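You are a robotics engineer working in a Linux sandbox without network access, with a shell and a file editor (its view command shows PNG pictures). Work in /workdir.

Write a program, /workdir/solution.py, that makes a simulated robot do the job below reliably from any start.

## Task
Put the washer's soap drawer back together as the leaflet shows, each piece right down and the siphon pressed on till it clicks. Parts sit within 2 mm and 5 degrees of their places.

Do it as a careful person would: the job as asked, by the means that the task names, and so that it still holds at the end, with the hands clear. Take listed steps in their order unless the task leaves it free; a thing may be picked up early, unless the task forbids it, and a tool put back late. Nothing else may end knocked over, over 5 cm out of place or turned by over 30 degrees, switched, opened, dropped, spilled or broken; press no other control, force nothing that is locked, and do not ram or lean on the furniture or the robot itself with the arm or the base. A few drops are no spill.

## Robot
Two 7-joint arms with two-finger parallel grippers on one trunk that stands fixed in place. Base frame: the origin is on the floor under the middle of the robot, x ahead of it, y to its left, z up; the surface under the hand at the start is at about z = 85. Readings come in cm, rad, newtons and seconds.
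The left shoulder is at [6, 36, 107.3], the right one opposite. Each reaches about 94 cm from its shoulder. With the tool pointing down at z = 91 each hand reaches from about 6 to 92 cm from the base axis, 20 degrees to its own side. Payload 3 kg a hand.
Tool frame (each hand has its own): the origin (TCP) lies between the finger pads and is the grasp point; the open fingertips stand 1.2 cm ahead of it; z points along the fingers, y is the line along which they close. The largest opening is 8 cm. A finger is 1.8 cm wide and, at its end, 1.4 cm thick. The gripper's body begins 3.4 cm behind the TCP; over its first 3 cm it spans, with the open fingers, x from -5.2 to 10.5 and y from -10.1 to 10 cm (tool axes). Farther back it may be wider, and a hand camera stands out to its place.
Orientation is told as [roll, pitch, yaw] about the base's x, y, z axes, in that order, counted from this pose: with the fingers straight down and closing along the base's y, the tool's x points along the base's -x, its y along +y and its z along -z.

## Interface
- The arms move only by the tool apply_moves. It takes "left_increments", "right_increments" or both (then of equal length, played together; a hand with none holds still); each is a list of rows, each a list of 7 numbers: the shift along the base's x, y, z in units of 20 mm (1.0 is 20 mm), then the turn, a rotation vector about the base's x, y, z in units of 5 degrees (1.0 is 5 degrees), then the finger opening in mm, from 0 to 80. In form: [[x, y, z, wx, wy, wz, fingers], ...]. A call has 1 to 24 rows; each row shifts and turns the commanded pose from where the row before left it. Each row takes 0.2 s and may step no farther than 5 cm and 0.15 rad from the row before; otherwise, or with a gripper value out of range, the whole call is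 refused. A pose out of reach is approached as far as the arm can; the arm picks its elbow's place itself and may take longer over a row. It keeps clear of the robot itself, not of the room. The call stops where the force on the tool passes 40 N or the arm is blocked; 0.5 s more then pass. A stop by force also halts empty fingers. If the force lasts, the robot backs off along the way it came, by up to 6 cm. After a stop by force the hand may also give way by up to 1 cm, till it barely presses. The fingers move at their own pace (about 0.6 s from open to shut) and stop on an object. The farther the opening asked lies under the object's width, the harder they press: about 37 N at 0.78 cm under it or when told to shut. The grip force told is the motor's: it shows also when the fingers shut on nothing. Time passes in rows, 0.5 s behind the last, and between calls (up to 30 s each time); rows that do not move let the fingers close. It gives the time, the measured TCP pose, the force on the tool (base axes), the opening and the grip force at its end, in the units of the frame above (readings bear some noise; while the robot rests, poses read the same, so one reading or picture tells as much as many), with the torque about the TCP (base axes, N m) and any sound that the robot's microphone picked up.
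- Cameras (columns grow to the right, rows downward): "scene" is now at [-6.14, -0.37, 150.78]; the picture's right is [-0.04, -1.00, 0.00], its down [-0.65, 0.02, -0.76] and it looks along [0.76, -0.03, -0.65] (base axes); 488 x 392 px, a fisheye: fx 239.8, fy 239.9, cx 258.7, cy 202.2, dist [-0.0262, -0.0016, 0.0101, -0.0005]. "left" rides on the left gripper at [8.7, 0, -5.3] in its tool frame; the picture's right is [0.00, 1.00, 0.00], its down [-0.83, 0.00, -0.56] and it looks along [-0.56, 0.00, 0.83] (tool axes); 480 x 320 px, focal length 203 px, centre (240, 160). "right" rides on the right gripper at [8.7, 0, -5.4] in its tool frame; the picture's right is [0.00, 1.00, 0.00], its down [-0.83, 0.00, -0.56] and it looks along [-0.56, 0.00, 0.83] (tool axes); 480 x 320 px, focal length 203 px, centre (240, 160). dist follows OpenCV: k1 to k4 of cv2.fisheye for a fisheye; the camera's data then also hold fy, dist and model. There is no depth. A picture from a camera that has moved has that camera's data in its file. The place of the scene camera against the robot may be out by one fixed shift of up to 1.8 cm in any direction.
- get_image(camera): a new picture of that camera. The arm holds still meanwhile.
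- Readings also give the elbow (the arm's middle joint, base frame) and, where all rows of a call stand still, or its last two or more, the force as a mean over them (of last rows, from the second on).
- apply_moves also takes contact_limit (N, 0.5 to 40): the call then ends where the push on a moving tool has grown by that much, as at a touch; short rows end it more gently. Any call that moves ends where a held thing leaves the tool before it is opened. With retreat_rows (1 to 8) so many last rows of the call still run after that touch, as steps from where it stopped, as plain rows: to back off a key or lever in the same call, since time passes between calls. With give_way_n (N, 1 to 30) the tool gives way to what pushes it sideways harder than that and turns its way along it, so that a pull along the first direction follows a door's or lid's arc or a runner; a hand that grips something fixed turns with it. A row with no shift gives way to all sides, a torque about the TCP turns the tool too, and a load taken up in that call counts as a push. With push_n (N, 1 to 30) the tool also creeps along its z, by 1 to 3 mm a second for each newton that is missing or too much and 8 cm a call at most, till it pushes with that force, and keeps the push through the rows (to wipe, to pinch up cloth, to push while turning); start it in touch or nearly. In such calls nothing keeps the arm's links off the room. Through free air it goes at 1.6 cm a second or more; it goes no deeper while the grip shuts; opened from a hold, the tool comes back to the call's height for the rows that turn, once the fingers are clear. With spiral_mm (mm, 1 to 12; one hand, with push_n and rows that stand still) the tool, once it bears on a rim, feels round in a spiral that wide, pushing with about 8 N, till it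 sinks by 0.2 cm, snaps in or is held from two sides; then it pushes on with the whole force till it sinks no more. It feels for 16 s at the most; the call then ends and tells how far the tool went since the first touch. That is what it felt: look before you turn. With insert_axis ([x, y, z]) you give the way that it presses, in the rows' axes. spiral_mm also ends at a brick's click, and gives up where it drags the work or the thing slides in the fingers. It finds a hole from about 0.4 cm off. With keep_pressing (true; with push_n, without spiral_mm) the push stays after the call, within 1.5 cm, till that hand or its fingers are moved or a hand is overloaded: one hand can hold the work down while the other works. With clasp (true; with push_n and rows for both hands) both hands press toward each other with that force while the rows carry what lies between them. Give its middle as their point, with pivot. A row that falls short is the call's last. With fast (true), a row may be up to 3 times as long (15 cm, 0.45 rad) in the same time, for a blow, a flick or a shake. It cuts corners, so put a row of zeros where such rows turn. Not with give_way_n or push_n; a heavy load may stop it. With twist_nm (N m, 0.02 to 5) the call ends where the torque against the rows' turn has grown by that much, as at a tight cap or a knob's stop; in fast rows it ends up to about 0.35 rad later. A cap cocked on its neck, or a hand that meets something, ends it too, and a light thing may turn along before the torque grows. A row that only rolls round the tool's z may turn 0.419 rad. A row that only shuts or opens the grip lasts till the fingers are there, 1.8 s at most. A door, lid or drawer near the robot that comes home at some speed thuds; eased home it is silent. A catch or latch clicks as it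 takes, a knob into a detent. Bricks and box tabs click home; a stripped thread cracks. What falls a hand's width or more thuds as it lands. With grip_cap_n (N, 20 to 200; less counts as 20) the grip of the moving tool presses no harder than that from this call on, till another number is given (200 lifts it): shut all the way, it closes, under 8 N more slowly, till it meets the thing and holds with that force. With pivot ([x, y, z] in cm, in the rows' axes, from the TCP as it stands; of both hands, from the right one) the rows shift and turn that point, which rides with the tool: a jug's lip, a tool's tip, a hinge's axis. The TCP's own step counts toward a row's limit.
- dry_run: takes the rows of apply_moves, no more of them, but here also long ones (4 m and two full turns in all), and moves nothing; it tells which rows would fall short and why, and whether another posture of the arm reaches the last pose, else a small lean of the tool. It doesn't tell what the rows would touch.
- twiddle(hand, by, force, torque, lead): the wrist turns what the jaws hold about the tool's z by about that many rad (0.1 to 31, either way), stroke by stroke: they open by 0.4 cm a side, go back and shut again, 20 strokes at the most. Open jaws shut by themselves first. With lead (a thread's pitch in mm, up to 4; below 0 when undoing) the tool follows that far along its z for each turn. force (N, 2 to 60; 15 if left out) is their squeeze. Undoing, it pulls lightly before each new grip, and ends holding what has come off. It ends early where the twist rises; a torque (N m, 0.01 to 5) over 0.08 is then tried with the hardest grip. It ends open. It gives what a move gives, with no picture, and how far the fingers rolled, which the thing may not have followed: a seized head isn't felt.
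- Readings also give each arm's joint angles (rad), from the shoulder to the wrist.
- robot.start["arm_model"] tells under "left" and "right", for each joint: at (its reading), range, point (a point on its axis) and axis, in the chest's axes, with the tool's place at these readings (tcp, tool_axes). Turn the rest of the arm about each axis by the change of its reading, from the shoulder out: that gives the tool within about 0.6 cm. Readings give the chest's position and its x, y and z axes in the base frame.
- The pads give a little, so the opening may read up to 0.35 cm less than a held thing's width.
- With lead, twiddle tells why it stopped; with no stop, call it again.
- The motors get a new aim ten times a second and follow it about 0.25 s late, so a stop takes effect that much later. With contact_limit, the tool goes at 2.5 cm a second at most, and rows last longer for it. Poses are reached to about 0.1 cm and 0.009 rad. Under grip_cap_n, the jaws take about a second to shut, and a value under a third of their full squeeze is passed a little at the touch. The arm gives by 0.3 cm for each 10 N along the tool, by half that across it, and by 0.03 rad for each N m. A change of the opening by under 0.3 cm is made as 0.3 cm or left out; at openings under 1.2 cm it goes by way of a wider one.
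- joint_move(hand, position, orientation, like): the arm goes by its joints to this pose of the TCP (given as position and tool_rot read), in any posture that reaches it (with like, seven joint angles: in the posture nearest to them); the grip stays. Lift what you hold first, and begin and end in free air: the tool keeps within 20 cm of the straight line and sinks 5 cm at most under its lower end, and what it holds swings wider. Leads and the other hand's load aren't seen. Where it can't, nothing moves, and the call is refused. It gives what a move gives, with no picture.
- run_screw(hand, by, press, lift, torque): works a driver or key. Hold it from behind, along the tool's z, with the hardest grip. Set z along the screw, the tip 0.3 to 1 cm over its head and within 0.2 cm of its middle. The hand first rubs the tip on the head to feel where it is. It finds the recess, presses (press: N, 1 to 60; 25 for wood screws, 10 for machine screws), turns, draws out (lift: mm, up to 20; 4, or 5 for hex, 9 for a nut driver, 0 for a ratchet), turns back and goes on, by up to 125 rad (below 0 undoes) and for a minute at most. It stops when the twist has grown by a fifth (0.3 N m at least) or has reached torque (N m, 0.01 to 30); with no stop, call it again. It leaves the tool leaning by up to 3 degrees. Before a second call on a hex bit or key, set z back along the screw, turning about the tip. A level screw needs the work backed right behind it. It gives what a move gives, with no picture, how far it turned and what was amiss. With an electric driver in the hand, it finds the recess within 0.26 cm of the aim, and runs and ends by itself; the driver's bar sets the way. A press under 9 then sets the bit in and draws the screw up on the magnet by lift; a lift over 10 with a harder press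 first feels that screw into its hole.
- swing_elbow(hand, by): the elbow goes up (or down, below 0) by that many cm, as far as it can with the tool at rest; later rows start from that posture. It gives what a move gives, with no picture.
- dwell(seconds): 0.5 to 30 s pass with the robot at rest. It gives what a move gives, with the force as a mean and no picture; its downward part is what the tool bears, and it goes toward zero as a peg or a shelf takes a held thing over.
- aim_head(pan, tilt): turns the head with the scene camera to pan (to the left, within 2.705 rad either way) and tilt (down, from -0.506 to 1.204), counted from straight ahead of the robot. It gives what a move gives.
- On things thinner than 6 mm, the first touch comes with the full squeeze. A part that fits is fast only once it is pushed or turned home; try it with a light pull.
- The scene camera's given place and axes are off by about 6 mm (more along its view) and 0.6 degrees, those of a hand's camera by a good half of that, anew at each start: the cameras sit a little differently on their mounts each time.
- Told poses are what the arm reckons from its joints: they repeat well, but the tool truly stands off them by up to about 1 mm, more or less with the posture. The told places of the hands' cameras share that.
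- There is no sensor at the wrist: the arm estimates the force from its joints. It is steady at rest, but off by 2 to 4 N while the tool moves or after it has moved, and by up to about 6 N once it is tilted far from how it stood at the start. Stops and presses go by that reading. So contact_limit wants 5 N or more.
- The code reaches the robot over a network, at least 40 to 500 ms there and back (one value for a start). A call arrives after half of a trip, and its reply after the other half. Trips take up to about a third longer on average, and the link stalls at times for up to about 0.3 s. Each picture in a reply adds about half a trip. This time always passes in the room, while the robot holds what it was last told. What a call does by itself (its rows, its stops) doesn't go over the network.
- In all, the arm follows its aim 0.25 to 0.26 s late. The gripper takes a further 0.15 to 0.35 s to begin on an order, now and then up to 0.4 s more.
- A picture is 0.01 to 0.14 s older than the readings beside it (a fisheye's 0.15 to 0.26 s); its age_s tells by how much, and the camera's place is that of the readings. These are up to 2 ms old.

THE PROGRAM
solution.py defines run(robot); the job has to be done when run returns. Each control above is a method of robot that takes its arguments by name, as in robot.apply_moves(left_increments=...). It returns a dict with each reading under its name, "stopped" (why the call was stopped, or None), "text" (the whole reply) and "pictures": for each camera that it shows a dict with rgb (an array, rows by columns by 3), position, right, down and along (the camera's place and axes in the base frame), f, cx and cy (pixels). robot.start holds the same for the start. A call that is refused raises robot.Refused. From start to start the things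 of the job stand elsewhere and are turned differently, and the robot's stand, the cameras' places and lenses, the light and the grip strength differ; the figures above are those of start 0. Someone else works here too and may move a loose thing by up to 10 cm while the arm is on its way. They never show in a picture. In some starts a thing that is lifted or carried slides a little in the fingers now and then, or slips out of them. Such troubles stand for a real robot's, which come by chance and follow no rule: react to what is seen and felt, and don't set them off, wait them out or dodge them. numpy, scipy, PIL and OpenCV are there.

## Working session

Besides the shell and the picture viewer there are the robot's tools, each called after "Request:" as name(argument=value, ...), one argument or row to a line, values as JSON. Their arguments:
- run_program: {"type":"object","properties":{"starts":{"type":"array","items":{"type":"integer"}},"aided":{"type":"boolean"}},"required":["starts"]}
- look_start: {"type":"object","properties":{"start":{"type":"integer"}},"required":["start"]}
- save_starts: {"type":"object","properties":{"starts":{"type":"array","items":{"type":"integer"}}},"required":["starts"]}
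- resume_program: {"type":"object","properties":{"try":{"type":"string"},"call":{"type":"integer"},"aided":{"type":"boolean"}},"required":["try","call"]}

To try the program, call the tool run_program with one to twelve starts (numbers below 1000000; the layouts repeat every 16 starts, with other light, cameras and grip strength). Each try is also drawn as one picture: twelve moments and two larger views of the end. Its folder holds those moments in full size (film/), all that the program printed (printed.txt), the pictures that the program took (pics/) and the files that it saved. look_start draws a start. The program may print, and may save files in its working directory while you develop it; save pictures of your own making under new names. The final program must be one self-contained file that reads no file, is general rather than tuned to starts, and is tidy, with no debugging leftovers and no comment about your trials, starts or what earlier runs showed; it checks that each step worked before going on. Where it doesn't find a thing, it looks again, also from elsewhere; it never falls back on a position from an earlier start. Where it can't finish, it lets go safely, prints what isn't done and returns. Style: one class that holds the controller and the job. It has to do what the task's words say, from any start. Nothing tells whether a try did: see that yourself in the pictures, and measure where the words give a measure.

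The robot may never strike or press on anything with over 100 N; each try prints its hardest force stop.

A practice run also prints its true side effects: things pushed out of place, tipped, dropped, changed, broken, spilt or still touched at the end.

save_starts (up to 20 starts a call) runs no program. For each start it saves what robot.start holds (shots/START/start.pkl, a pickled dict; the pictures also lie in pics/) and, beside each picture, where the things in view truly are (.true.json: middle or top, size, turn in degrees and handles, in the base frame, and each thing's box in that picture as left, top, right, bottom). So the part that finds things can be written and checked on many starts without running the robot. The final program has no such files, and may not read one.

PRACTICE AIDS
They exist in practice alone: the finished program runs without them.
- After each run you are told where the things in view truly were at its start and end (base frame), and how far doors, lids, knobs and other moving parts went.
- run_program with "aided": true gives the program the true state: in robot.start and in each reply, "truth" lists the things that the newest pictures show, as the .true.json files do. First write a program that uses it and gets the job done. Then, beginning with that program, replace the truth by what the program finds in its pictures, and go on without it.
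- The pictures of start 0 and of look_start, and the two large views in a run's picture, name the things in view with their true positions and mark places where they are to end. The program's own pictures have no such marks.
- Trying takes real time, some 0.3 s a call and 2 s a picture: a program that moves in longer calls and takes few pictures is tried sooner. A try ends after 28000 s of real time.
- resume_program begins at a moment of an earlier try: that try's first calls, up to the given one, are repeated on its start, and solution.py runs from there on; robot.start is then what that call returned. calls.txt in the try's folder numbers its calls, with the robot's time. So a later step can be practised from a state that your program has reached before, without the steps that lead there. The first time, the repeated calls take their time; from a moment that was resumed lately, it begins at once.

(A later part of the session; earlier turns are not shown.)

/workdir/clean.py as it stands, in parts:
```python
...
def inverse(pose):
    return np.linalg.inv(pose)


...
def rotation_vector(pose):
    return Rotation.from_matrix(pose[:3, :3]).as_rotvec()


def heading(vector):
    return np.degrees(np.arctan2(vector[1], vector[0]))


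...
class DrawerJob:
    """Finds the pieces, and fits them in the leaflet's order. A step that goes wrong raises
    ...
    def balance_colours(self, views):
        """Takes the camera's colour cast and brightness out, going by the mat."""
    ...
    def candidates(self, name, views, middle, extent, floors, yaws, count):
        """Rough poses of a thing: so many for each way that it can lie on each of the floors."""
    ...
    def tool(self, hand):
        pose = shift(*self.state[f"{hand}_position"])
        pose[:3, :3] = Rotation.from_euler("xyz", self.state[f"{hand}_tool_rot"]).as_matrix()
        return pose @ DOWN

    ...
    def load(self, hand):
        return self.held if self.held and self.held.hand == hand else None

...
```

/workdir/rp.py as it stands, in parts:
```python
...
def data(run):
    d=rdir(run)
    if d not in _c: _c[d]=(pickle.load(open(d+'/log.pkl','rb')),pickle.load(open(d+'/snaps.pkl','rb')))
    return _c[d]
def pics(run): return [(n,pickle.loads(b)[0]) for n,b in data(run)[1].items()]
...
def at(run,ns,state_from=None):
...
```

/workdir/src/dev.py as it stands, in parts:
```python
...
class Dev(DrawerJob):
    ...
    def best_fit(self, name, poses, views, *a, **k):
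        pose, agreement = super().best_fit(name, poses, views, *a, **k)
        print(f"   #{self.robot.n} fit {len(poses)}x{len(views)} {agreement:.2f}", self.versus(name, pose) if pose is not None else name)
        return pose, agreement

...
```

```bash
cd /workdir && cat rp.py ed.py ev.sh dv.sh; ls runs
```

```text
"""offline access to a run: job,views = at(run, [call numbers]); job state is that of the LAST view"""
import pickle,cv2,numpy as np,glob,importlib
import clean as S
from clean import *
np.set_printoptions(precision=2,suppress=True,linewidth=200)
NAMES = {"liquid gate": "gate", "drawer divider": "divider", "softener siphon": "siphon", "softener cover": "cover","drawer front": "front", "soap drawer shell": "shell", "drawer kit board": "mat"}
CENTRE = {"gate": (0, 0, 3.3), "divider": (0, 0, 3.3), "siphon": (0, 0, 3.4), "cover": (0, 0, 1.25),"front": (0, -0.35, 3.5), "shell": (0, 0, 2.5), "mat": (0, 0, 0.15)}
_c={}
def rdir(run): return '/workdir/runs/%03d_start%d'%run
def data(run):
    d=rdir(run)
    if d not in _c: _c[d]=(pickle.load(open(d+'/log.pkl','rb')),pickle.load(open(d+'/snaps.pkl','rb')))
    return _c[d]
def pics(run): return [(n,pickle.loads(b)[0]) for n,b in data(run)[1].items()]
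def picfile(run,n):
    fs=sorted(glob.glob(rdir(run)+'/pics/*.png'),key=lambda f:int(f.split('/')[-1].split('_')[0]))
    fs=[f for f in fs if not f.split('/')[-1].startswith('000')]
    return fs[list(data(run)[1]).index(n)]
class R:
    Refused=ValueError
    def get_image(s,camera): return {'pictures':{camera:s.p}}
def at(run,ns,state_from=None):
    log,snaps=data(run); views=[]
    j=DrawerJob.__new__(DrawerJob); j.robot=R()
    last=pickle.loads(snaps[state_from or ns[-1]])
    for n in ns:
        cam,state,rd,truth=pickle.loads(snaps[n])
        vars(j).update(last[1]); j.state=rd
        j.robot.p=dict(log[n][2]['pictures'][cam],rgb=cv2.imread(picfile(run,n))[...,::-1])
        v=j.take_view(cam); v.n=n; v.truth=truth; views.append(v)
    j.truth=truth
    return j,views
def overlay(j,v,poses=None,sc=3,crop=None,reach=3,flip=True):
    im=cv2.resize(np.ascontiguousarray(v.picture['rgb'][...,::-1]),None,fx=sc,fy=sc,interpolation=cv2.INTER_CUBIC)
    allq=[]
    for name,pose in (poses if poses is not None else j.places).items():
        pts=j.outline(v,name,pose)[0]
        if not len(pts): continue
        q=j.project(v,pts)[0]; allq.append(q)
        t=j.trace(v,name,pose,reach)
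        for p in t.pixels: cv2.circle(im,tuple(np.int32((p+.5)*sc*16-8)),24,(0,255,0),-1,cv2.LINE_AA,4)
        for p in q: cv2.circle(im,tuple(np.int32((p+.5)*sc*16-8)),20,(0,0,255),-1,cv2.LINE_AA,4)
    if crop and allq:
        q=np.vstack(allq); a=np.maximum((q.min(0)-crop)*sc,0).astype(int); b=((q.max(0)+crop)*sc).astype(int); im=im[a[1]:b[1],a[0]:b[0]]
    if flip and v.camera!='scene': im=np.ascontiguousarray(im[::-1,::-1])
    cv2.putText(im,f'{v.n}{v.camera[0]}',(4,14),0,.5,(0,255,255),1)
    return im
def sheet(ims,cols=2,out='/workdir/v/a.png',maxw=1500):
    H=max(i.shape[0] for i in ims);W=max(i.shape[1] for i in ims)
    ims=[cv2.copyMakeBorder(i,0,H-i.shape[0],0,W-i.shape[1],0) for i in ims]
    while len(ims)%cols: ims.append(np.zeros_like(ims[0]))
    im=np.vstack([np.hstack(ims[i:i+cols]) for i in range(0,len(ims),cols)])
    if im.shape[1]>maxw: im=cv2.resize(im,None,fx=maxw/im.shape[1],fy=maxw/im.shape[1],interpolation=cv2.INTER_AREA)
    cv2.imwrite(out,im)
def err(j,name,pose,truth=None):
    t=(truth or j.truth).get(name); c=carry(pose,CENTRE[name])
    return f"{name} {c} yaw {heading(-pose[:3,1]):.1f} tilt {np.degrees(np.arccos(np.clip(pose[2,2],-1,1))):.1f}"+(f" err {c-t['centre']} ({t['yaw']},{t['tilt']})" if t else '')
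def sub(f,a,b,n=1):
    s=open(f).read()
    assert s.count(a)>=1,(f,a)
    assert n==0 or s.count(a)==n,(f,a,s.count(a))
    open(f,'w').write(s.replace(a,b))
def between(f,a,b,new):
    s=open(f).read(); i=s.index(a); j=s.index(b,i)
    open(f,'w').write(s[:i]+new+s[j:])
C='src/c_move.py'; D='src/d_job.py'; B='src/b_see.py'; A='src/a_geo.py'; V='src/dev.py'
#!/bin/bash
# ev.sh RUN [starts...] : events only
r=$(printf "%03d" $1); shift
for d in ${@:-$(ls -d /workdir/runs/${r}_start* | sed 's/.*start//' | sort -n)}; do
  echo "== $d: $(grep -h 'PICK\|HANDOVER\|INSERT\|ASIDE\|SEARCH\|SLIDE\|UNTWIST\|CHAOS\|Setback\|Giving\|Not done\|together\|Error' /workdir/runs/${r}_start$d/dev.txt | sed -E -e 's/^#([0-9]+) t=[0-9]+ (PICK|INSERT|SLIDE) (...)[a-z]* (.).*/\1\2-\3-\4/' -e 's/^#([0-9]+) t=[0-9]+ CHAOS drop (...)[a-z]* at/\1DROP-\2/' -e 's/^#([0-9]+) t=[0-9]+ ([A-Z]+).*/\1\2/' -e 's/Setback: (the )?(.*)\./(\2)/' -e 's/PICK-/P/; s/INSERT-/I/; s/HANDOVER/HO/; s/The drawer is back together./DONE/; s/has slipped out of the fingers/slip/' | tr '\n' ' ' | sed 's/  */ /g' | cut -c1-${W:-700})"
done
#!/bin/bash
# dv.sh RUN START [from] [to]  : compact dev log
f=$(printf "/workdir/runs/%03d_start%d/dev.txt" $1 $2)
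awk -v a=${3:-0} -v b=${4:-99999} '{ if (match($0,/#[0-9]+/)) n=substr($0,RSTART+1,RLENGTH-1)+0; if (n>=a && n<=b) print }' $f | sed -E -e 's/stopped in row ([0-9]*) \([a-z]* hand\): the force on the tool changed.*/TOUCH r\1/' -e 's/ age 0//' -e 's/ +/ /g; s/\[ /[/g; s/ \]/]/g' -e '/ fit |hold change|^ shell/s/\[[-0-9. ]*\] yaw/yaw/' -e 's/yaw /y/g; s/tilt /t/g; s/\| err/e/; s/hold change/hold/' | uniq | cut -c1-150
002_start11
003_start0
004_start0
005_start0
006_start11
007_start0
008_start0
009_start0
010_start0
011_start1
011_start12
011_start2
011_start3
011_start4
012_start1
012_start12
012_start13
012_start2
012_start3
012_start6
013_start6
014_start0
014_start10
014_start11
014_start13
014_start14
014_start15
014_start4
014_start5
014_start6
014_start7
014_start8
014_start9
```

```bash
cd /workdir && ./ev.sh 14 5 6 15 10 11; n=$(grep -n "INSERT front" runs/014_start5/dev.txt | head -1 | sed 's/.*#\([0-9]*\) .*/\1/'); ./dv.sh 14 5 $n | head -70
```

```text
== 5: 50Pgat-l 63Igat-l 81Pdiv-l 95Idiv-l 110Psip-r 124HO (siphon slip) 128SEARCH 142Psip-r 155HO 175Isip-l 197Pcov-r 213Icov-r 229Pfro-l (front slip) 242SEARCH 257Pfro-l 267HO 292Ifro-r (front has not gone home) 309Ifro-r (front has not gone home) 324Ifro-r (front has not gone home) 339Ifro-r (front has not gone home) 354Ifro-r DONE 
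== 6: 51Pgat-l 65Igat-l 82Pdiv-l 97Idiv-l 111SLIDE-sip-r 123SEARCH 139SLIDE-sip-r 150SEARCH 167SLIDE-sip-r 177SEARCH 194SLIDE-sip-r 203SEARCH 219Psip-r 231HO (siphon slip) 252SEARCH 267Psip-r 282HO 301UNTWIST 307Isip-l (siphon slip) 312SEARCH 328Psip-l 343HO 363Isip-r 383Pcov-r 401Icov-r 417Pfro-l 429UNTWIST 434Ifro-l (front has not gone home) 450Ifro-l (front has not gone home) 465Ifro-l (front has not gone home) 480Ifro-l (front has not gone home) 495Ifro-l (front has not gone home) 510Ifro-l (front has not gone home) 525ASIDE 535SEARCH 551Pfro-l 562Ifro-l DONE 
== 15: 50Pfro-l 63ASIDE 69SEARCH 85Pgat-l 97Igat-l 114Pdiv-l 128Idiv-l 142UNTWIST 147Psip-r 160HO 179UNTWIST 183Isip-l 211Pcov-r 226Icov-r 244Pfro-l 257Ifro-l (front has not gone home) 272Ifro-l DONE 
== 10: 50Pgat-l (gate slip) 63SEARCH 77Pfro-l 89ASIDE (front slip) 92SEARCH 107Pgat-l 118Igat-l 136Pdiv-l 150Idiv-l 167Psip-r 183HO 204UNTWIST 208Isip-l (siphon has not gone home) 226Isip-l 250Pcov-r 266Icov-r (cover has not gone home) 286Icov-r (cover has not gone home) 297Icov-r 312Pfro-l 324HO 344Ifro-r (front slip) 347SEARCH 363UNTWIST 368Pfro-l 381HO 401Ifro-r DONE 
== 11: 50Pgat-l 63Igat-l 80UNTWIST 86Pdiv-l 99Idiv-l 113Psip-r (fingers missed the siphon) 129SEARCH 144Psip-r 159HO 180Isip-l 202Pcov-r 216Icov-r 234Pfro-l (fingers missed the front) 248SEARCH 263Pfro-l (fingers missed the front) 275SEARCH 290Pfro-l 301Ifro-l DONE 
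#292 t=568 INSERT front right [65.46 15.52 93.02 0.04 -19.68 180.08] 2.8 t0
 #306 fit 1x2 0.71 front y-89.8 t0.2 e [-0.02 -0.07 0.12] y-90.0 t1
 hold [-0.07 0.03 0.] [-0. -0.06 0.11] | front y-89.8 t0.2 e [-0.03 -0.07 0.1] y-90.0 t1
 shell y-90.5 t0.0 e [-0.14 0.07 0.1] y-90.0 t0 0.67
 #308 right [65.54, 15.65, 97.79] F[0.0, -0.7, -2.8] gap 1.57 TOUCH r6
Setback: the front has not gone home.
#309 t=603 INSERT front right [65.53 15.65 93.11 -0.14 -19.74 179.62] 2.8 t0
 #321 fit 1x2 0.70 front y-90.3 t0.3 e [0.03 -0.02 0.07] y-90.0 t1
 #321 fit 1x2 0.70 front y-90.4 t0.5 e [0.03 -0.02 0.08] y-90.0 t1
 hold [-0.01 -0.03 0.05] [0.15 -0.38 -0.1] | front y-90.3 t0.4 e [0.02 -0.02 0.02] y-90.0 t1
 shell y-90.0 t0.0 e [-0.06 0.23 0.17] y-90.0 t0 0.63
 #323 right [65.53, 15.78, 97.92] F[0.7, -0.1, -1.0] gap 1.57 TOUCH r7
Setback: the front has not gone home.
#324 t=626 INSERT front right [65.52 15.78 93.23 -0.17 -20.1 179.95] 2.8 t0
 #336 fit 1x2 0.68 front y-89.8 t0.4 e [-0.06 0.02 0.05] y-90.0 t1
 #336 fit 1x2 0.68 front y-89.8 t0.3 e [-0.06 0.02 0.05] y-90.0 t1
 hold [-0. 0.02 -0.06] [-0. -0.14 0.09] | front y-89.8 t0.3 e [-0.06 0.02 0.05] y-90.0 t1
 shell y-89.7 t0.1 e [-0.04 0.01 0.03] y-90.0 t0 0.76
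 #338 right [65.48, 15.75, 97.93] F[1.5, -1.2, -2.3] gap 1.57 TOUCH r6
Setback: the front has not gone home.
#339 t=650 INSERT front right [65.49 15.58 93.05 0.01 -20.34 180.37] 2.8 t0
 #351 fit 1x2 0.69 front y-89.9 t0.5 e [-0.08 -0.05 0.05] y-90.0 t1
 hold [0.01 0. 0.01] [0. -0.02 0.03] | front y-89.9 t0.4 e [-0.09 -0.05 0.03] y-90.0 t1
 shell y-89.7 t0.1 e [-0.05 0.01 0.04] y-90.0 t0 0.78
 #353 right [65.44, 15.44, 97.94] F[2.8, 0.1, -0.6] gap 1.57 TOUCH r6
Setback: the front has not gone home.
#354 t=673 INSERT front right [65.46 15.58 93.06 0.02 -20.36 180.44] 2.8 t0
 #366 fit 1x2 0.71 front y-89.4 t0.3 e [-0.04 -0.04 0.06] y-89.0 t1
 #366 fit 1x2 0.71 front y-89.4 t0.4 e [-0.04 -0.04 0.06] y-89.0 t1
 hold [-0.05 0.01 0.04] [0.05 -0.18 -0.1] | front y-89.3 t0.4 e [-0.04 -0.03 -0.04] y-89.0 t1
 shell y-89.8 t0.1 e [-0.04 0.01 0.05] y-90.0 t0 0.73
 #368 right [65.67, 15.56, 93.69] F[0.4, -2.1, -1.3] gap 1.57 
 #369 right [65.63, 15.63, 93.13] F[0.1, -1.7, -0.4] gap 1.57 TOUCH r8
 #373 fit 1x2 0.83 front y-90.0 t1.5 e [-0.05 -0.1 0.09] y-90.0 t1
 #382 fit 1x2 0.76 gate y-89.7 t0.8 e [-0.07 -0.21 0.05] y-89.0 t0
 #382 fit 1x2 0.58 divider y-89.5 t0.9 e [0.02 -0.14 -0.03] y-90.0 t0
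 #382 fit 1x2 0.85 cover y-90.0 t0.2 e [0.04 -0.1 0.17] y-90.0 t0
 #382 fit 1x2 0.88 front y-90.0 t0.9 e [-0.03 -0.16 -0.03] y-90.0 t1
The drawer is back together.
cpu 61 calls 384 pictures 62
```

```bash
cd /workdir && cat > t_ins.py <<'EOF'
"""true offset of a piece from the shell at each insertion's entry"""
import sys,glob,re
from rp import *
piece=sys.argv[1]
for d in sorted(glob.glob('runs/*_start*')):
    run=tuple(map(int,re.findall(r'\d+',d)))
    if run[0]<int(sys.argv[2]) or not glob.glob(d+'/snaps.pkl'): continue
    txt=open(d+'/dev.txt').read().split('\n'); log,snaps=data(run)
    for i,l in enumerate(txt):
        m=re.match(r'#(\d+) t=\d+ INSERT %s (\w+)'%piece,l)
        if not m: continue
        n0,hand=int(m[1]),m[2]
        k=next((k for k in range(n0+1,len(log)) if log[k][0]=='apply_moves' and 'contact_limit' in log[k][1]),None)
        if k is None or k>n0+40: continue
        pn=max(n for n in snaps if n<k)
        if pn<n0: continue
        cam,st,rd,tr=pickle.loads(snaps[pn])
        j=DrawerJob.__new__(DrawerJob); j.state=rd; t0=j.tool(hand)
        j.state=log[k-1][2]; t1=j.tool(hand); j.state=log[k][2]; t2=j.tool(hand)
        out=next((x for x in txt[i+1:] if x.startswith(('Setback','#'))),'')
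        c=np.r_[tr[piece]['centre'],1]; sh=np.array(tr['shell']['centre'])
        a=(t1@inverse(t0)@c)[:3]-sh; b=(t2@inverse(t0)@c)[:3]-sh
        nxt=min((n for n in snaps if n>k),default=pn); st2=pickle.loads(snaps[nxt])[1]
        print(run,n0,hand[0],'above',a,'stop',b,'yaw',tr[piece]['yaw'],tr['shell']['yaw'],'tilt',tr[piece]['tilt'],'drift',np.degrees(rotation_vector(t2@inverse(t1))).round(1),'FAIL' if 'Setback' in out else '')
EOF
python3 t_ins.py front 11; python3 -c "
import pickle
l=pickle.load(open('runs/014_start5/log.pkl','rb'))
print(l[306][2]['truth'][:3])"
```

```text
(12, 1) 209 l above [-0.12 10.32  6.82] stop [-0.13 10.3   5.93] yaw -90.0 -90.0 tilt 1 drift [-0.1  0.1 -0. ] FAIL
(12, 1) 220 l above [-0.09 10.43  6.91] stop [-0.08 10.45  1.81] yaw -90.0 -90.0 tilt 1 drift [ 0.1  0.  -0.1] 
(12, 12) 374 l above [-16.53  19.53  -0.6 ] stop [-16.5   19.49  -4.67] yaw -76.0 -90.0 tilt 5 drift [ 0. -0. -0.] FAIL
(12, 12) 402 l above [-0.05 10.54  6.8 ] stop [-0.03 10.51  1.77] yaw -90.0 -90.0 tilt 1 drift [-0.3  0.1  0. ] 
(12, 13) 268 l above [-0.09 10.58  6.75] stop [-0.07 10.53  1.68] yaw -89.0 -89.0 tilt 1 drift [-0.1 -0.  -0. ] 
(12, 3) 218 l above [-0.06 10.51  6.75] stop [-0.07 10.5   1.59] yaw -90.0 -90.0 tilt 2 drift [-0.  -0.  -0.1] 
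(14, 0) 222 l above [-0.11 10.56  6.78] stop [-0.13 10.59  1.69] yaw -90.0 -90.0 tilt 0 drift [-0.  0. -0.] 
(14, 10) 344 r above [-13.09  21.4   -1.71] stop [-13.1   21.41  -1.7 ] yaw -180.0 -88.0 tilt 92 drift [ 0.  0. -0.] FAIL
(14, 10) 401 r above [-0.33 10.42  6.74] stop [-0.27 10.47  1.66] yaw -89.0 -88.0 tilt 0 drift [-0.   0.1 -0. ] 
(14, 11) 301 l above [-0.18 10.51  6.78] stop [-0.19 10.55  1.67] yaw -90.0 -90.0 tilt 1 drift [0. 0. 0.] 
(14, 13) 252 l above [ 0.01 10.51  6.88] stop [ 0.06 10.5   1.74] yaw -89.0 -90.0 tilt 0 drift [-0.   0.1  0.1] 
(14, 14) 225 l above [ 0.01 10.41  6.87] stop [ 0.   10.47  1.74] yaw -90.0 -90.0 tilt 0 drift [-0. -0.  0.] 
(14, 15) 257 l above [-0.06 10.5   6.8 ] stop [-0.02 10.55  6.01] yaw -90.0 -90.0 tilt 0 drift [-0.2  0.3 -0.1] FAIL
(14, 15) 272 l above [-0.13 10.56  6.86] stop [-0.12 10.58  1.72] yaw -90.0 -90.0 tilt 0 drift [ 0. -0.  0.] 
(14, 4) 224 l above [-0.09 10.48  6.79] stop [-0.07 10.51  1.67] yaw -90.0 -90.0 tilt 1 drift [-0.   0.1  0. ] 
(14, 5) 292 r above [-0.06 10.67  6.74] stop [-0.02 10.64  5.83] yaw -90.0 -90.0 tilt 1 drift [0.  0.3 0. ] FAIL
(14, 5) 309 r above [-0.07 10.8   6.96] stop [-0.06 10.77  5.99] yaw -90.0 -90.0 tilt 1 drift [-0.  -0.1  0. ] FAIL
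(14, 5) 324 r above [-0.06 10.59  6.8 ] stop [-0.05 10.67  6.03] yaw -90.0 -90.0 tilt 1 drift [ 0.  -0.1  0. ] FAIL
(14, 5) 339 r above [-0.03 10.38  6.79] stop [-0.03 10.4   6.05] yaw -90.0 -90.0 tilt 1 drift [-0.  0.  0.] FAIL
(14, 5) 354 r above [ 0.19 10.52  6.88] stop [ 0.11 10.52  1.81] yaw -89.0 -90.0 tilt 1 drift [-0.1 -0.  -0. ] 
(14, 6) 434 l above [-0.14 10.4   6.84] stop [-0.13 10.35  5.98] yaw -89.0 -90.0 tilt 4 drift [ 0. -0.  0.] FAIL
(14, 6) 450 l above [-0.2  10.43  6.81] stop [-0.16 10.41  6.02] yaw -90.0 -90.0 tilt 3 drift [-0.   0.1  0. ] FAIL
(14, 6) 465 l above [-0.17 10.67  6.75] stop [-0.1  10.65  5.95] yaw -90.0 -90.0 tilt 1 drift [-0.1 -0.4  0. ] FAIL
(14, 6) 480 l above [-0.15 10.41  6.82] stop [-0.13 10.4   6.04] yaw -90.0 -90.0 tilt 0 drift [ 0.  0. -0.] FAIL
(14, 6) 495 l above [ 0.03 10.6   6.78] stop [ 0.08 10.6   5.92] yaw -90.0 -90.0 tilt 0 drift [-0.2 -0.   0. ] FAIL
(14, 6) 510 l above [-0.37 10.49  6.75] stop [-0.27 10.43  5.93] yaw -89.0 -90.0 tilt 1 drift [ 0.  -0.5  0. ] FAIL
(14, 6) 562 l above [-0.11 10.48  6.78] stop [-0.09 10.42  1.65] yaw -89.0 -90.0 tilt 0 drift [ 0. -0. -0.] 
(14, 7) 260 l above [-0.06 10.64  6.91] stop [-0.09 10.63  1.75] yaw -90.0 -90.0 tilt 0 drift [-0.   0.1  0. ] 
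(14, 9) 240 l above [-0.06 10.49  6.79] stop [-0.08 10.42  1.7 ] yaw -90.0 -90.0 tilt 1 drift [-0.  -0.1  0.1] 
[{'name': 'liquid gate', 'centre': [63.2, 1.2, 89.8], 'size': [0.3, 5.5, 6.6], 'yaw': -89.0, 'tilt': 0, 'foot_top_z': [86.5, 93.1]}, {'name': 'drawer divider', 'centre': [68.6, 4.8, 89.8], 'size': [0.3, 4.4, 6.6], 'yaw': -90.0, 'tilt': 0, 'foot_top_z': [86.5, 93.1]}, {'name': 'softener cover', 'centre': [68.6, -0.6, 91.7], 'size': [9.5, 5.1, 2.5], 'yaw': -90.0, 'tilt': 0, 'foot_top_z': [90.5, 93.0]}]
```

```bash
cd /workdir && sed -i "s/t2=j.tool(hand)/t2=j.tool(hand); k2=k+1 if log[k+1][0]=='apply_moves' and 'contact_limit' in log[k+1][1] else k; j.state=log[k2][2]; t2=j.tool(hand)/" t_ins.py && python3 t_ins.py cover 11; python3 t_ins.py siphon 14; ./dv.sh 14 10 204 312
```

```text
(11, 12) 320 r above [ 3.1  -5.61  6.28] stop [ 3.13 -5.58  5.56] yaw -90.0 -90.0 tilt 2 drift [0. 0. 0.] 
(12, 1) 179 l above [ 2.91 -5.29  6.75] stop [ 2.98 -5.27  3.56] yaw -90.0 -90.0 tilt 10 drift [ 0.1 -0.   0. ] 
(12, 12) 344 r above [ 3.02 -5.16  6.34] stop [ 2.97 -5.12  3.13] yaw -90.0 -90.0 tilt 0 drift [-0.2 -0.2 -0. ] 
(12, 13) 235 r above [ 3.06 -5.19  6.27] stop [ 3.1  -5.2   3.16] yaw -89.0 -90.0 tilt 0 drift [-0.6 -0.   0. ] 
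(12, 3) 188 r above [ 3.06 -5.26  6.36] stop [ 3.   -5.27  3.1 ] yaw -90.0 -90.0 tilt 0 drift [-0.3 -0.   0. ] 
(14, 0) 181 r above [ 3.13 -5.16  6.36] stop [ 3.12 -5.14  3.14] yaw -90.0 -90.0 tilt 1 drift [ 0.5  0.1 -0. ] 
(14, 10) 266 r above [ 3.29 -5.17  6.34] stop [ 3.31 -5.09  3.79] yaw -89.0 -89.0 tilt 0 drift [0.2 0.2 0.4] FAIL
(14, 10) 286 r above [ 3.19 -5.26  6.54] stop [ 3.17 -5.22  5.51] yaw -89.0 -88.0 tilt 4 drift [-0.5 -0.2 -0.2] FAIL
(14, 10) 297 r above [ 3.14 -5.08  6.58] stop [ 3.16 -5.04  3.52] yaw -89.0 -88.0 tilt 4 drift [ 0.5 -0.4 -0.1] 
(14, 11) 216 r above [ 3.09 -5.22  6.37] stop [ 3.03 -5.23  3.16] yaw -90.0 -90.0 tilt 0 drift [ 0.  -0.2  0.1] 
(14, 13) 218 r above [ 3.01 -5.29  6.41] stop [ 3.03 -5.27  3.2 ] yaw -90.0 -90.0 tilt 1 drift [-0.5 -0.3 -0.1] 
(14, 14) 195 r above [ 3.1  -5.34  6.38] stop [ 3.11 -5.25  3.21] yaw -90.0 -90.0 tilt 0 drift [-0.   0.1  0.1] 
(14, 15) 226 r above [ 3.03 -5.15  6.32] stop [ 3.04 -5.22  3.19] yaw -90.0 -90.0 tilt 0 drift [-0.2 -0.6  0.3] 
(14, 4) 195 r above [ 3.03 -5.2   6.3 ] stop [ 3.02 -5.22  3.15] yaw -90.0 -90.0 tilt 0 drift [-0.1 -0.   0. ] 
(14, 5) 213 r above [ 3.07 -5.33  6.4 ] stop [ 3.05 -5.29  3.19] yaw -90.0 -90.0 tilt 1 drift [-0.2 -0.2  0. ] 
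(14, 6) 401 r above [ 3.04 -5.28  6.29] stop [ 3.04 -5.25  3.08] yaw -90.0 -90.0 tilt 0 drift [ 0.2  0.  -0. ] 
(14, 7) 226 r above [ 2.83 -5.24  6.38] stop [ 2.88 -5.17  3.12] yaw -90.0 -90.0 tilt 0 drift [0.2 0.2 0.5] 
(14, 9) 212 l above [ 2.96 -5.2   6.48] stop [ 2.97 -5.3   3.3 ] yaw -90.0 -90.0 tilt 4 drift [ 0.4  0.2 -0. ] 
(14, 0) 141 l above [ 3.06 -7.21  5.41] stop [ 3.   -7.22  1.6 ] yaw 177.0 -90.0 tilt 0 drift [-0.   0.1  0. ] 
(14, 10) 208 l above [ 3.12 -7.15  5.47] stop [ 3.03 -7.17  3.97] yaw -134.0 -90.0 tilt 0 drift [-0.5  0.  -0. ] FAIL
(14, 10) 226 l above [ 3.17 -7.18  5.54] stop [ 3.14 -7.19  1.69] yaw -119.0 -90.0 tilt 0 drift [ 0. -0.  0.] 
(14, 11) 180 l above [ 3.07 -7.19  5.29] stop [ 3.03 -7.22  1.63] yaw -90.0 -90.0 tilt 0 drift [ 0.1  0.  -0. ] 
(14, 13) 154 l above [ 2.9  -7.15  5.43] stop [ 2.94 -7.2   1.69] yaw 172.0 -90.0 tilt 2 drift [-0.  0.  0.] 
(14, 14) 156 l above [ 2.99 -7.18  5.26] stop [ 3.03 -7.27  1.59] yaw 132.0 -90.0 tilt 0 drift [ 0.2 -0.8  0.1] 
(14, 15) 183 l above [ 3.1  -7.28  5.39] stop [ 3.06 -7.27  1.67] yaw 177.0 -90.0 tilt 1 drift [ 0.4 -0.  -0. ] 
(14, 4) 152 l above [ 3.01 -7.17  5.24] stop [ 3.04 -7.2   1.6 ] yaw 165.0 -90.0 tilt 0 drift [-0. -0. -0.] 
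(14, 5) 175 l above [ 3.15 -7.2   5.39] stop [ 3.14 -7.2   1.63] yaw -89.0 -90.0 tilt 2 drift [0.1 0.  0. ] 
(14, 6) 307 l above [-11.66 -10.37  -3.23] stop [-11.57 -10.35  -8.65] yaw 62.0 -90.0 tilt 80 drift [0.  0.1 0. ] FAIL
(14, 6) 363 r above [ 3.1  -7.16  5.37] stop [ 3.13 -7.13  1.65] yaw -52.0 -90.0 tilt 1 drift [-0.1  0.1 -0.1] 
(14, 7) 182 l above [ 3.14 -7.22  5.28] stop [ 3.12 -7.22  1.61] yaw 7.0 -90.0 tilt 1 drift [ 0.  0. -0.] 
(14, 9) 148 l above [ 3.08 -7.2   5.33] stop [ 3.12 -7.21  1.62] yaw -152.0 -90.0 tilt 1 drift [-0. -0.  0.] 
#204 t=365 UNTWIST left [125.82 -43.49 -95.23 139.69 -13.92 16.39 -55.98]
 now [0.69 -24.81 5.67 136.88 2.41 67.61 4.93] .305, 2.559, -0.155, 1.044, 0.12] right_elbow: [-0.2, -40.7, 139.0] chest position: [-0.01, 0.01, 107.3
#208 t=376 INSERT siphon left [68.53 -2.43 92.96 3.87 -14.51 -165.32] 2.5999999999999996 t0
 #220 fit 1x2 0.35 siphon y-75.4 t0.4 e [0.14 -0.08 -0.94] y-133.0 t15
 #220 fit 30x2 0.55 siphon y-75.4 t12.8 e [0.08 -0.09 -0.63] y-133.0 t15
 hold [-0.35 0.07 -0.72] [0.32 14.68 0.02] | siphon y-75.3 t15.0 e [0.12 -0.09 -0.28] y-133.0 t15
 shell y-90.4 t0.1 e [0.21 -0.1 -0.1] y-90.0 t0 0.76
 #223 fit 1x2 0.61 siphon y-75.4 t0.4 e [-0.05 -0.12 -0.36] y-134.0 t0
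 #223 fit 1x2 0.65 siphon y-75.4 t1.3 e [-0.06 -0.12 -0.27] y-134.0 t0
 hold [-0.03 -0.02 -0.04] [0.08 0.08 -0.] | siphon y-75.4 t0.4 e [0.04 -0.1 -0.29] y-134.0 t0
 shell y-90.4 t0.0 e [0.16 -0.07 -0.12] y-90.0 t0 0.71
 #225 left [68.91, -2.34, 94.55] F[-0.9, -0.5, -0.9] gap 1.32 TOUCH r8
Setback: the siphon has not gone home.
#226 t=410 INSERT siphon left [68.92 -2.27 92.25 -0.2 -0.45 -150.4] 2.5999999999999996 t0
 #238 fit 1x2 0.63 siphon y-60.5 t0.3 e [-0.04 -0.18 -0.39] y-119.0 t0
 #238 fit 1x2 0.63 siphon y-60.5 t0.4 e [-0.05 -0.19 -0.42] y-119.0 t0
 hold [-0.02 0.04 -0.01] [-0.08 0.01 -0.01] | siphon y-60.5 t0.2 e [0.06 -0.14 -0.29] y-119.0 t0
 shell y-90.2 t0.1 e [0.22 -0.07 -0.09] y-90.0 t0 0.78
 #240 left [69.03, -2.2, 92.82] F[0.1, 0.3, 0.8] gap 1.32 
 #241 left [69.01, -2.27, 92.26] F[1.0, 0.3, 2.2] gap 1.32 TOUCH r8
 #242 left [69.02, -2.27, 92.25] F[0.5, 1.0, 5.5] gap 1.32 
 #243 left [69.02, -2.28, 92.24] F[-0.6, 1.6, 8.6] gap 1.32 
 #244 left [69.03, -2.29, 92.23] F[-1.3, 2.1, 11.7] gap 1.32 
 #245 left [69.04, -2.28, 92.22] F[-1.6, 1.0, 14.8] gap 1.32 
 #246 left [69.05, -2.27, 92.14] F[-3.8, 1.7, 16.5] gap 1.32 heard: snap
 #250 fit 1x2 0.37 siphon y-90.2 t0.3 e [-0.15 0.01 -0.24] y-118.0 t0
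#250 t=444 PICK cover right cost 0.0 open 2.4 w 0.8 [58.52 -15.37 88.38 0.3 -0.67 43.46] in piece [0. 2.2 2.3] [0. 0. -1.]
 #259 fit 1x1 0.87 cover y-136.7 t0.4 e [-0.04 -0.08 -0.] y-136.0 t0
 #262 right [58.54, -15.38, 89.83] F[1.4, -1.6, 0.2] gap 2.4 
 #263 right [58.55, -15.33, 88.36] F[1.6, -1.7, 0.8] gap 2.4 
#266 t=472 INSERT cover right [68.7 1.73 92.7 0.13 -0.08 89.81] 2.0 t0
 dry: left hand would fall short: row 17 (row 17: the arm would meet the other arm; short by 1.8 cm and 0.035 rad; no clear posture reaches the last p
 dry: left hand would fall short: row 19 (row 19: the arm would meet the other arm; short by 1.5 cm and 0.0 rad; no clear posture reaches the last pos
 dry: left hand would fall short: row 18, 19 (row 18: the arm would meet the other arm; short by 1.7 cm and 0.035 rad; no clear posture reaches the la
 #279 fit 1x2 0.52 cover y-90.6 t0.1 e [-0.01 -0.06 -0.05] y-90.0 t0
 #279 fit 30x2 0.58 cover y-90.5 t2.1 e [-0.01 -0.15 -0.01] y-90.0 t0
 hold [-0.02 0.04 0.01] [0.08 0.06 0.14] | cover y-90.5 t0.1 e [-0.01 -0.05 -0.09] y-90.0 t0
 shell y-89.0 t0.0 e [0.1 -0.05 -0.08] y-89.0 t0 0.78
 #282 fit 1x2 0.52 cover y-89.1 t0.1 e [-0.09 -0.07 -0.05] y-89.0 t0
 #282 fit 30x2 0.55 cover y-89.1 t1.5 e [-0.1 -0.19 0.04] y-89.0 t0
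 hold [-0.04 0.03 -0.02] [-0.02 0.08 0.1] | cover y-89.1 t0.1 e [-0.09 -0.05 -0.1] y-89.0 t0
 shell y-88.9 t0.0 e [0.1 -0.03 -0.1] y-89.0 t0 0.78
 #284 right [69.02, 1.6, 93.39] F[-0.8, -2.2, 3.2] gap 0.72 
 #285 right [69.04, 1.63, 93.34] F[-0.1, -0.9, 2.5] gap 0.72 TOUCH r6
Setback: the cover has not gone home.
#286 t=498 INSERT cover right [68.9 1.57 92.84 0.33 -3.93 91.34] 2.0 t4
 #294 fit 1x2 0.52 cover y-88.8 t3.9 e [-0.05 0.01 -0.11] y-89.0 t4
 #294 fit 30x2 0.54 cover y-88.9 t4.6 e [-0.05 -0.1 -0.02] y-89.0 t4
 hold [0.05 -0.01 0.05] [-0.04 -0.07 -0.09] | cover y-88.8 t3.9 e [-0.04 0.02 -0.13] y-89.0 t4
 shell y-88.8 t0.0 e [0.04 -0.06 -0.08] y-88.0 t0 0.80
 #296 right [68.96, 1.61, 95.08] F[-0.3, -0.7, 0.3] gap 0.72 TOUCH r7
Setback: the cover has not gone home.
#297 t=513 INSERT cover right [68.93 1.59 92.91 0.23 -3.96 91.32] 2.0 t4
 #305 fit 1x2 0.46 cover y-88.8 t3.9 e [-0.01 -0.05 -0.06] y-89.0 t4
 #305 fit 30x2 0.58 cover y-89.0 t5.0 e [-0.02 -0.17 0.02] y-89.0 t4
 hold [-0.02 0.01 -0.02] [-0.29 1.66 0.1] | cover y-89.0 t4.0 e [-0.02 -0.06 -0.1] y-89.0 t4
 shell y-88.8 t0.0 e [0.05 -0.1 -0.08] y-88.0 t0 0.81
 #307 right [68.89, 1.65, 93.49] F[-0.4, -1.9, 0.6] gap 0.72 
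 #308 right [69.0, 1.69, 93.13] F[-0.8, -2.0, 2.4] gap 0.72 TOUCH r8
 #312 fit 1x2 0.54 cover y-89.5 t0.7 e [0.1 -0.03 -0.06] y-89.0 t7
#312 t=532 PICK front left cost 1.5 open 8.0 w 7.0 [42.15 28.26 86.75 0.14 -0.33 -19.02] in piece [2. 0.3 3.5] [0. -1. 0.]
```

```bash
cd /workdir && cat > t_mat.py <<'EOF'
import glob,re,time
from rp import *
for d in sorted(glob.glob('runs/01[24]_start*')):
    run=tuple(map(int,re.findall(r'\d+',d)))
    ps=[n for n,c in pics(run) if c!='scene'][:12]
    out=[]
    for ns in (ps[:1],ps[:3],ps[:6]):
        j,views=at(run,ns,state_from=ps[0])
        j.balance_colours(views)
        mat=j.places['mat']; t=time.time()
        rough=j.candidates('mat',views,mat[:2,3],(20,40),[mat[2,3]],heading(mat[:3,0])+np.arange(-3,4,1.5),2)
        pose,ag=j.best_fit('mat',[mat,*rough],views,(1.5,1.5,0.3,0.001,0.001,0.03),reaches=(12,8,5,3))
        tr=np.array(views[-1].truth['mat']['centre'])
        out.append(f"{(pose[:2,3]-tr[:2])} {heading(pose[:3,0]):.1f} {ag:.2f}")
    print(run,mat[:2,3]-tr[:2],*out,f'{time.time()-t:.1f}s',sep=' | ')
EOF
python3 t_mat.py
```

```text
(12, 1) | [0.16 0.32] | [-0.29 -0.18] 0.0 0.67 | [-0.1   0.25] 0.1 0.57 | [-0.11  0.26] 0.1 0.42 | 0.2s
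(12, 12) | [3.1  0.01] | [0.14 0.17] 0.3 0.70 | [ 0.21 -0.17] 0.4 0.51 | [ 3.27 -0.19] 0.7 0.10 | 0.2s
(12, 13) | [ 2.02 -0.08] | [-0.16  0.17] -0.1 0.58 | [-0.09  0.19] -0.0 0.52 | [1.18 0.36] 3.1 0.14 | 0.2s
(12, 2) | [0.54 1.83] | [ 0.26 -0.19] -0.2 0.66 | [-0.02 -0.08] -0.2 0.23 | [ 0.16 -0.2 ] -0.1 0.39 | 0.2s
(12, 3) | [ 0.6  -2.05] | [ 0.75 -0.13] -0.1 0.62 | [ 0.22 -1.88] -0.1 0.24 | [ 0.22 -1.99] -0.1 0.17 | 0.2s
(12, 6) | [ 1.2 -1.1] | [-0.26 -0.07] -0.1 0.63 | [-0.04  0.07] -0.1 0.63 | [-0.03  0.06] -0.1 0.48 | 0.2s
(14, 0) | [-0.62  0.11] | [ 0.34 -0.48] -0.0 0.68 | [-0.17 -0.2 ] -0.0 0.48 | [-0.05 -0.01] -0.1 0.17 | 0.2s
(14, 10) | [-1.5   1.44] | [ 0.9 -0.1] -0.0 0.76 | [ 0.16 -0.23] 0.1 0.38 | [0.41 0.77] -0.0 0.30 | 0.2s
(14, 11) | [0.07 1.62] | [0.06 0.33] 0.0 0.64 | [0.03 0.17] 0.1 0.38 | [ 0.34 -0.04] 0.0 0.30 | 0.2s
(14, 13) | [ 2.14 -0.21] | [-0.13  0.25] 0.1 0.59 | [-0.06  0.21] 0.1 0.53 | [1.74 0.21] 0.1 0.10 | 0.2s
(14, 14) | [0.01 0.27] | [ 0.86 -0.1 ] 0.1 0.55 | [ 0.19 -0.51] -0.0 0.19 | [ 0.2  -0.53] -0.0 0.18 | 0.2s
(14, 15) | [-0.82 -2.05] | [-0.06  0.36] -0.2 0.64 | [-0.06  0.34] -0.1 0.63 | [-0.04  0.34] -0.1 0.49 | 0.2s
(14, 4) | [-0.16 -0.86] | [-0.32 -0.12] -0.2 0.67 | [-0.41  0.5 ] -0.1 0.47 | [ 0.01 -0.  ] -0.2 0.20 | 0.2s
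(14, 5) | [1.12 1.13] | [ 0.29 -0.88] -0.1 0.61 | [-0.14 -0.33] -0.2 0.35 | [0.05 0.2 ] -0.2 0.21 | 0.2s
(14, 6) | [ 1.09 -1.31] | [-0.28 -0.07] -0.1 0.61 | [-0.04  0.07] -0.1 0.63 | [-0.03  0.06] -0.1 0.48 | 0.2s
(14, 7) | [0.78 0.16] | [ 0.11 -0.18] 0.0 0.65 | [-0.21 -0.14] 0.1 0.21 | [-0.17 -0.14] 0.1 0.18 | 0.2s
(14, 8) | [3.52 0.05] | [-0.49 -0.46] -0.1 0.61 | [3.23 0.33] -0.3 0.11 | [3.59 0.38] -0.3 0.06 | 0.2s
(14, 9) | [2.96 0.5 ] | [-0.4  -0.68] 0.3 0.45 | [2.95 0.39] 0.4 0.09 | [3.06 0.45] 0.1 0.06 | 0.2s
```

```bash
cd /workdir && for d in runs/01[234]_start*; do grep -A14 "SEARCH" $d/dev.txt | grep -E "fit [0-9]{2}x[2-4] " | sed -E 's/.*fit [0-9]+x[0-9] ([0-9.]+) ([a-z]+) .*err \[ *([-0-9.]+) +([-0-9.]+) +([-0-9.]+) *\].*/\1 \2 \3 \4 \5/' | awk -v d=$d '{e=sqrt($3*$3+$4*$4+$5*$5); printf "%s:%s(%.1f) ", substr($2,1,3),$1,e}'; echo; done | grep .
```

```text
fro:0.47(0.4) fro:0.47(0.4) fro:0.87(0.2) div:0.73(0.1) div:0.54(0.2) sip:0.91(0.2) sip:0.43(0.4) fro:0.83(0.1) 
sip:0.90(0.2) 
sip:0.42(9.9) 
sip:0.88(0.2) sip:0.88(0.2) 
gat:0.81(0.2) fro:0.86(0.2) fro:0.90(0.2) fro:0.61(0.1) 
sip:0.89(0.1) fro:0.75(0.3) fro:0.83(0.3) 
cov:0.81(0.1) 
fro:0.84(0.2) 
sip:0.91(0.1) sip:0.48(0.2) fro:0.83(0.2) fro:0.65(0.2) 
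sip:0.90(0.2) sip:0.89(0.2) sip:0.93(0.2) sip:0.89(0.1) sip:0.46(0.6) sip:0.88(0.2) sip:0.55(1.0) sip:0.90(0.1) sip:0.42(0.2) fro:0.86(0.2) 
sip:0.88(0.1) sip:0.59(0.7) sip:0.63(0.2) 
gat:0.54(32.4) div:0.44(25.3) gat:0.43(32.5) gat:0.39(32.4) gat:0.49(35.2) gat:0.42(32.4) gat:0.57(32.4) gat:0.50(32.1) gat:0.42(32.0) cov:0.88(0.2) gat:0.42(37.4) cov:0.87(0.2) gat:0.70(25.3) gat:0.68(26.1) cov:0.91(0.2) cov:0.90(0.2) gat:0.56(38.0) grep: runs/013_start6/dev.txt: No such file or directory
```

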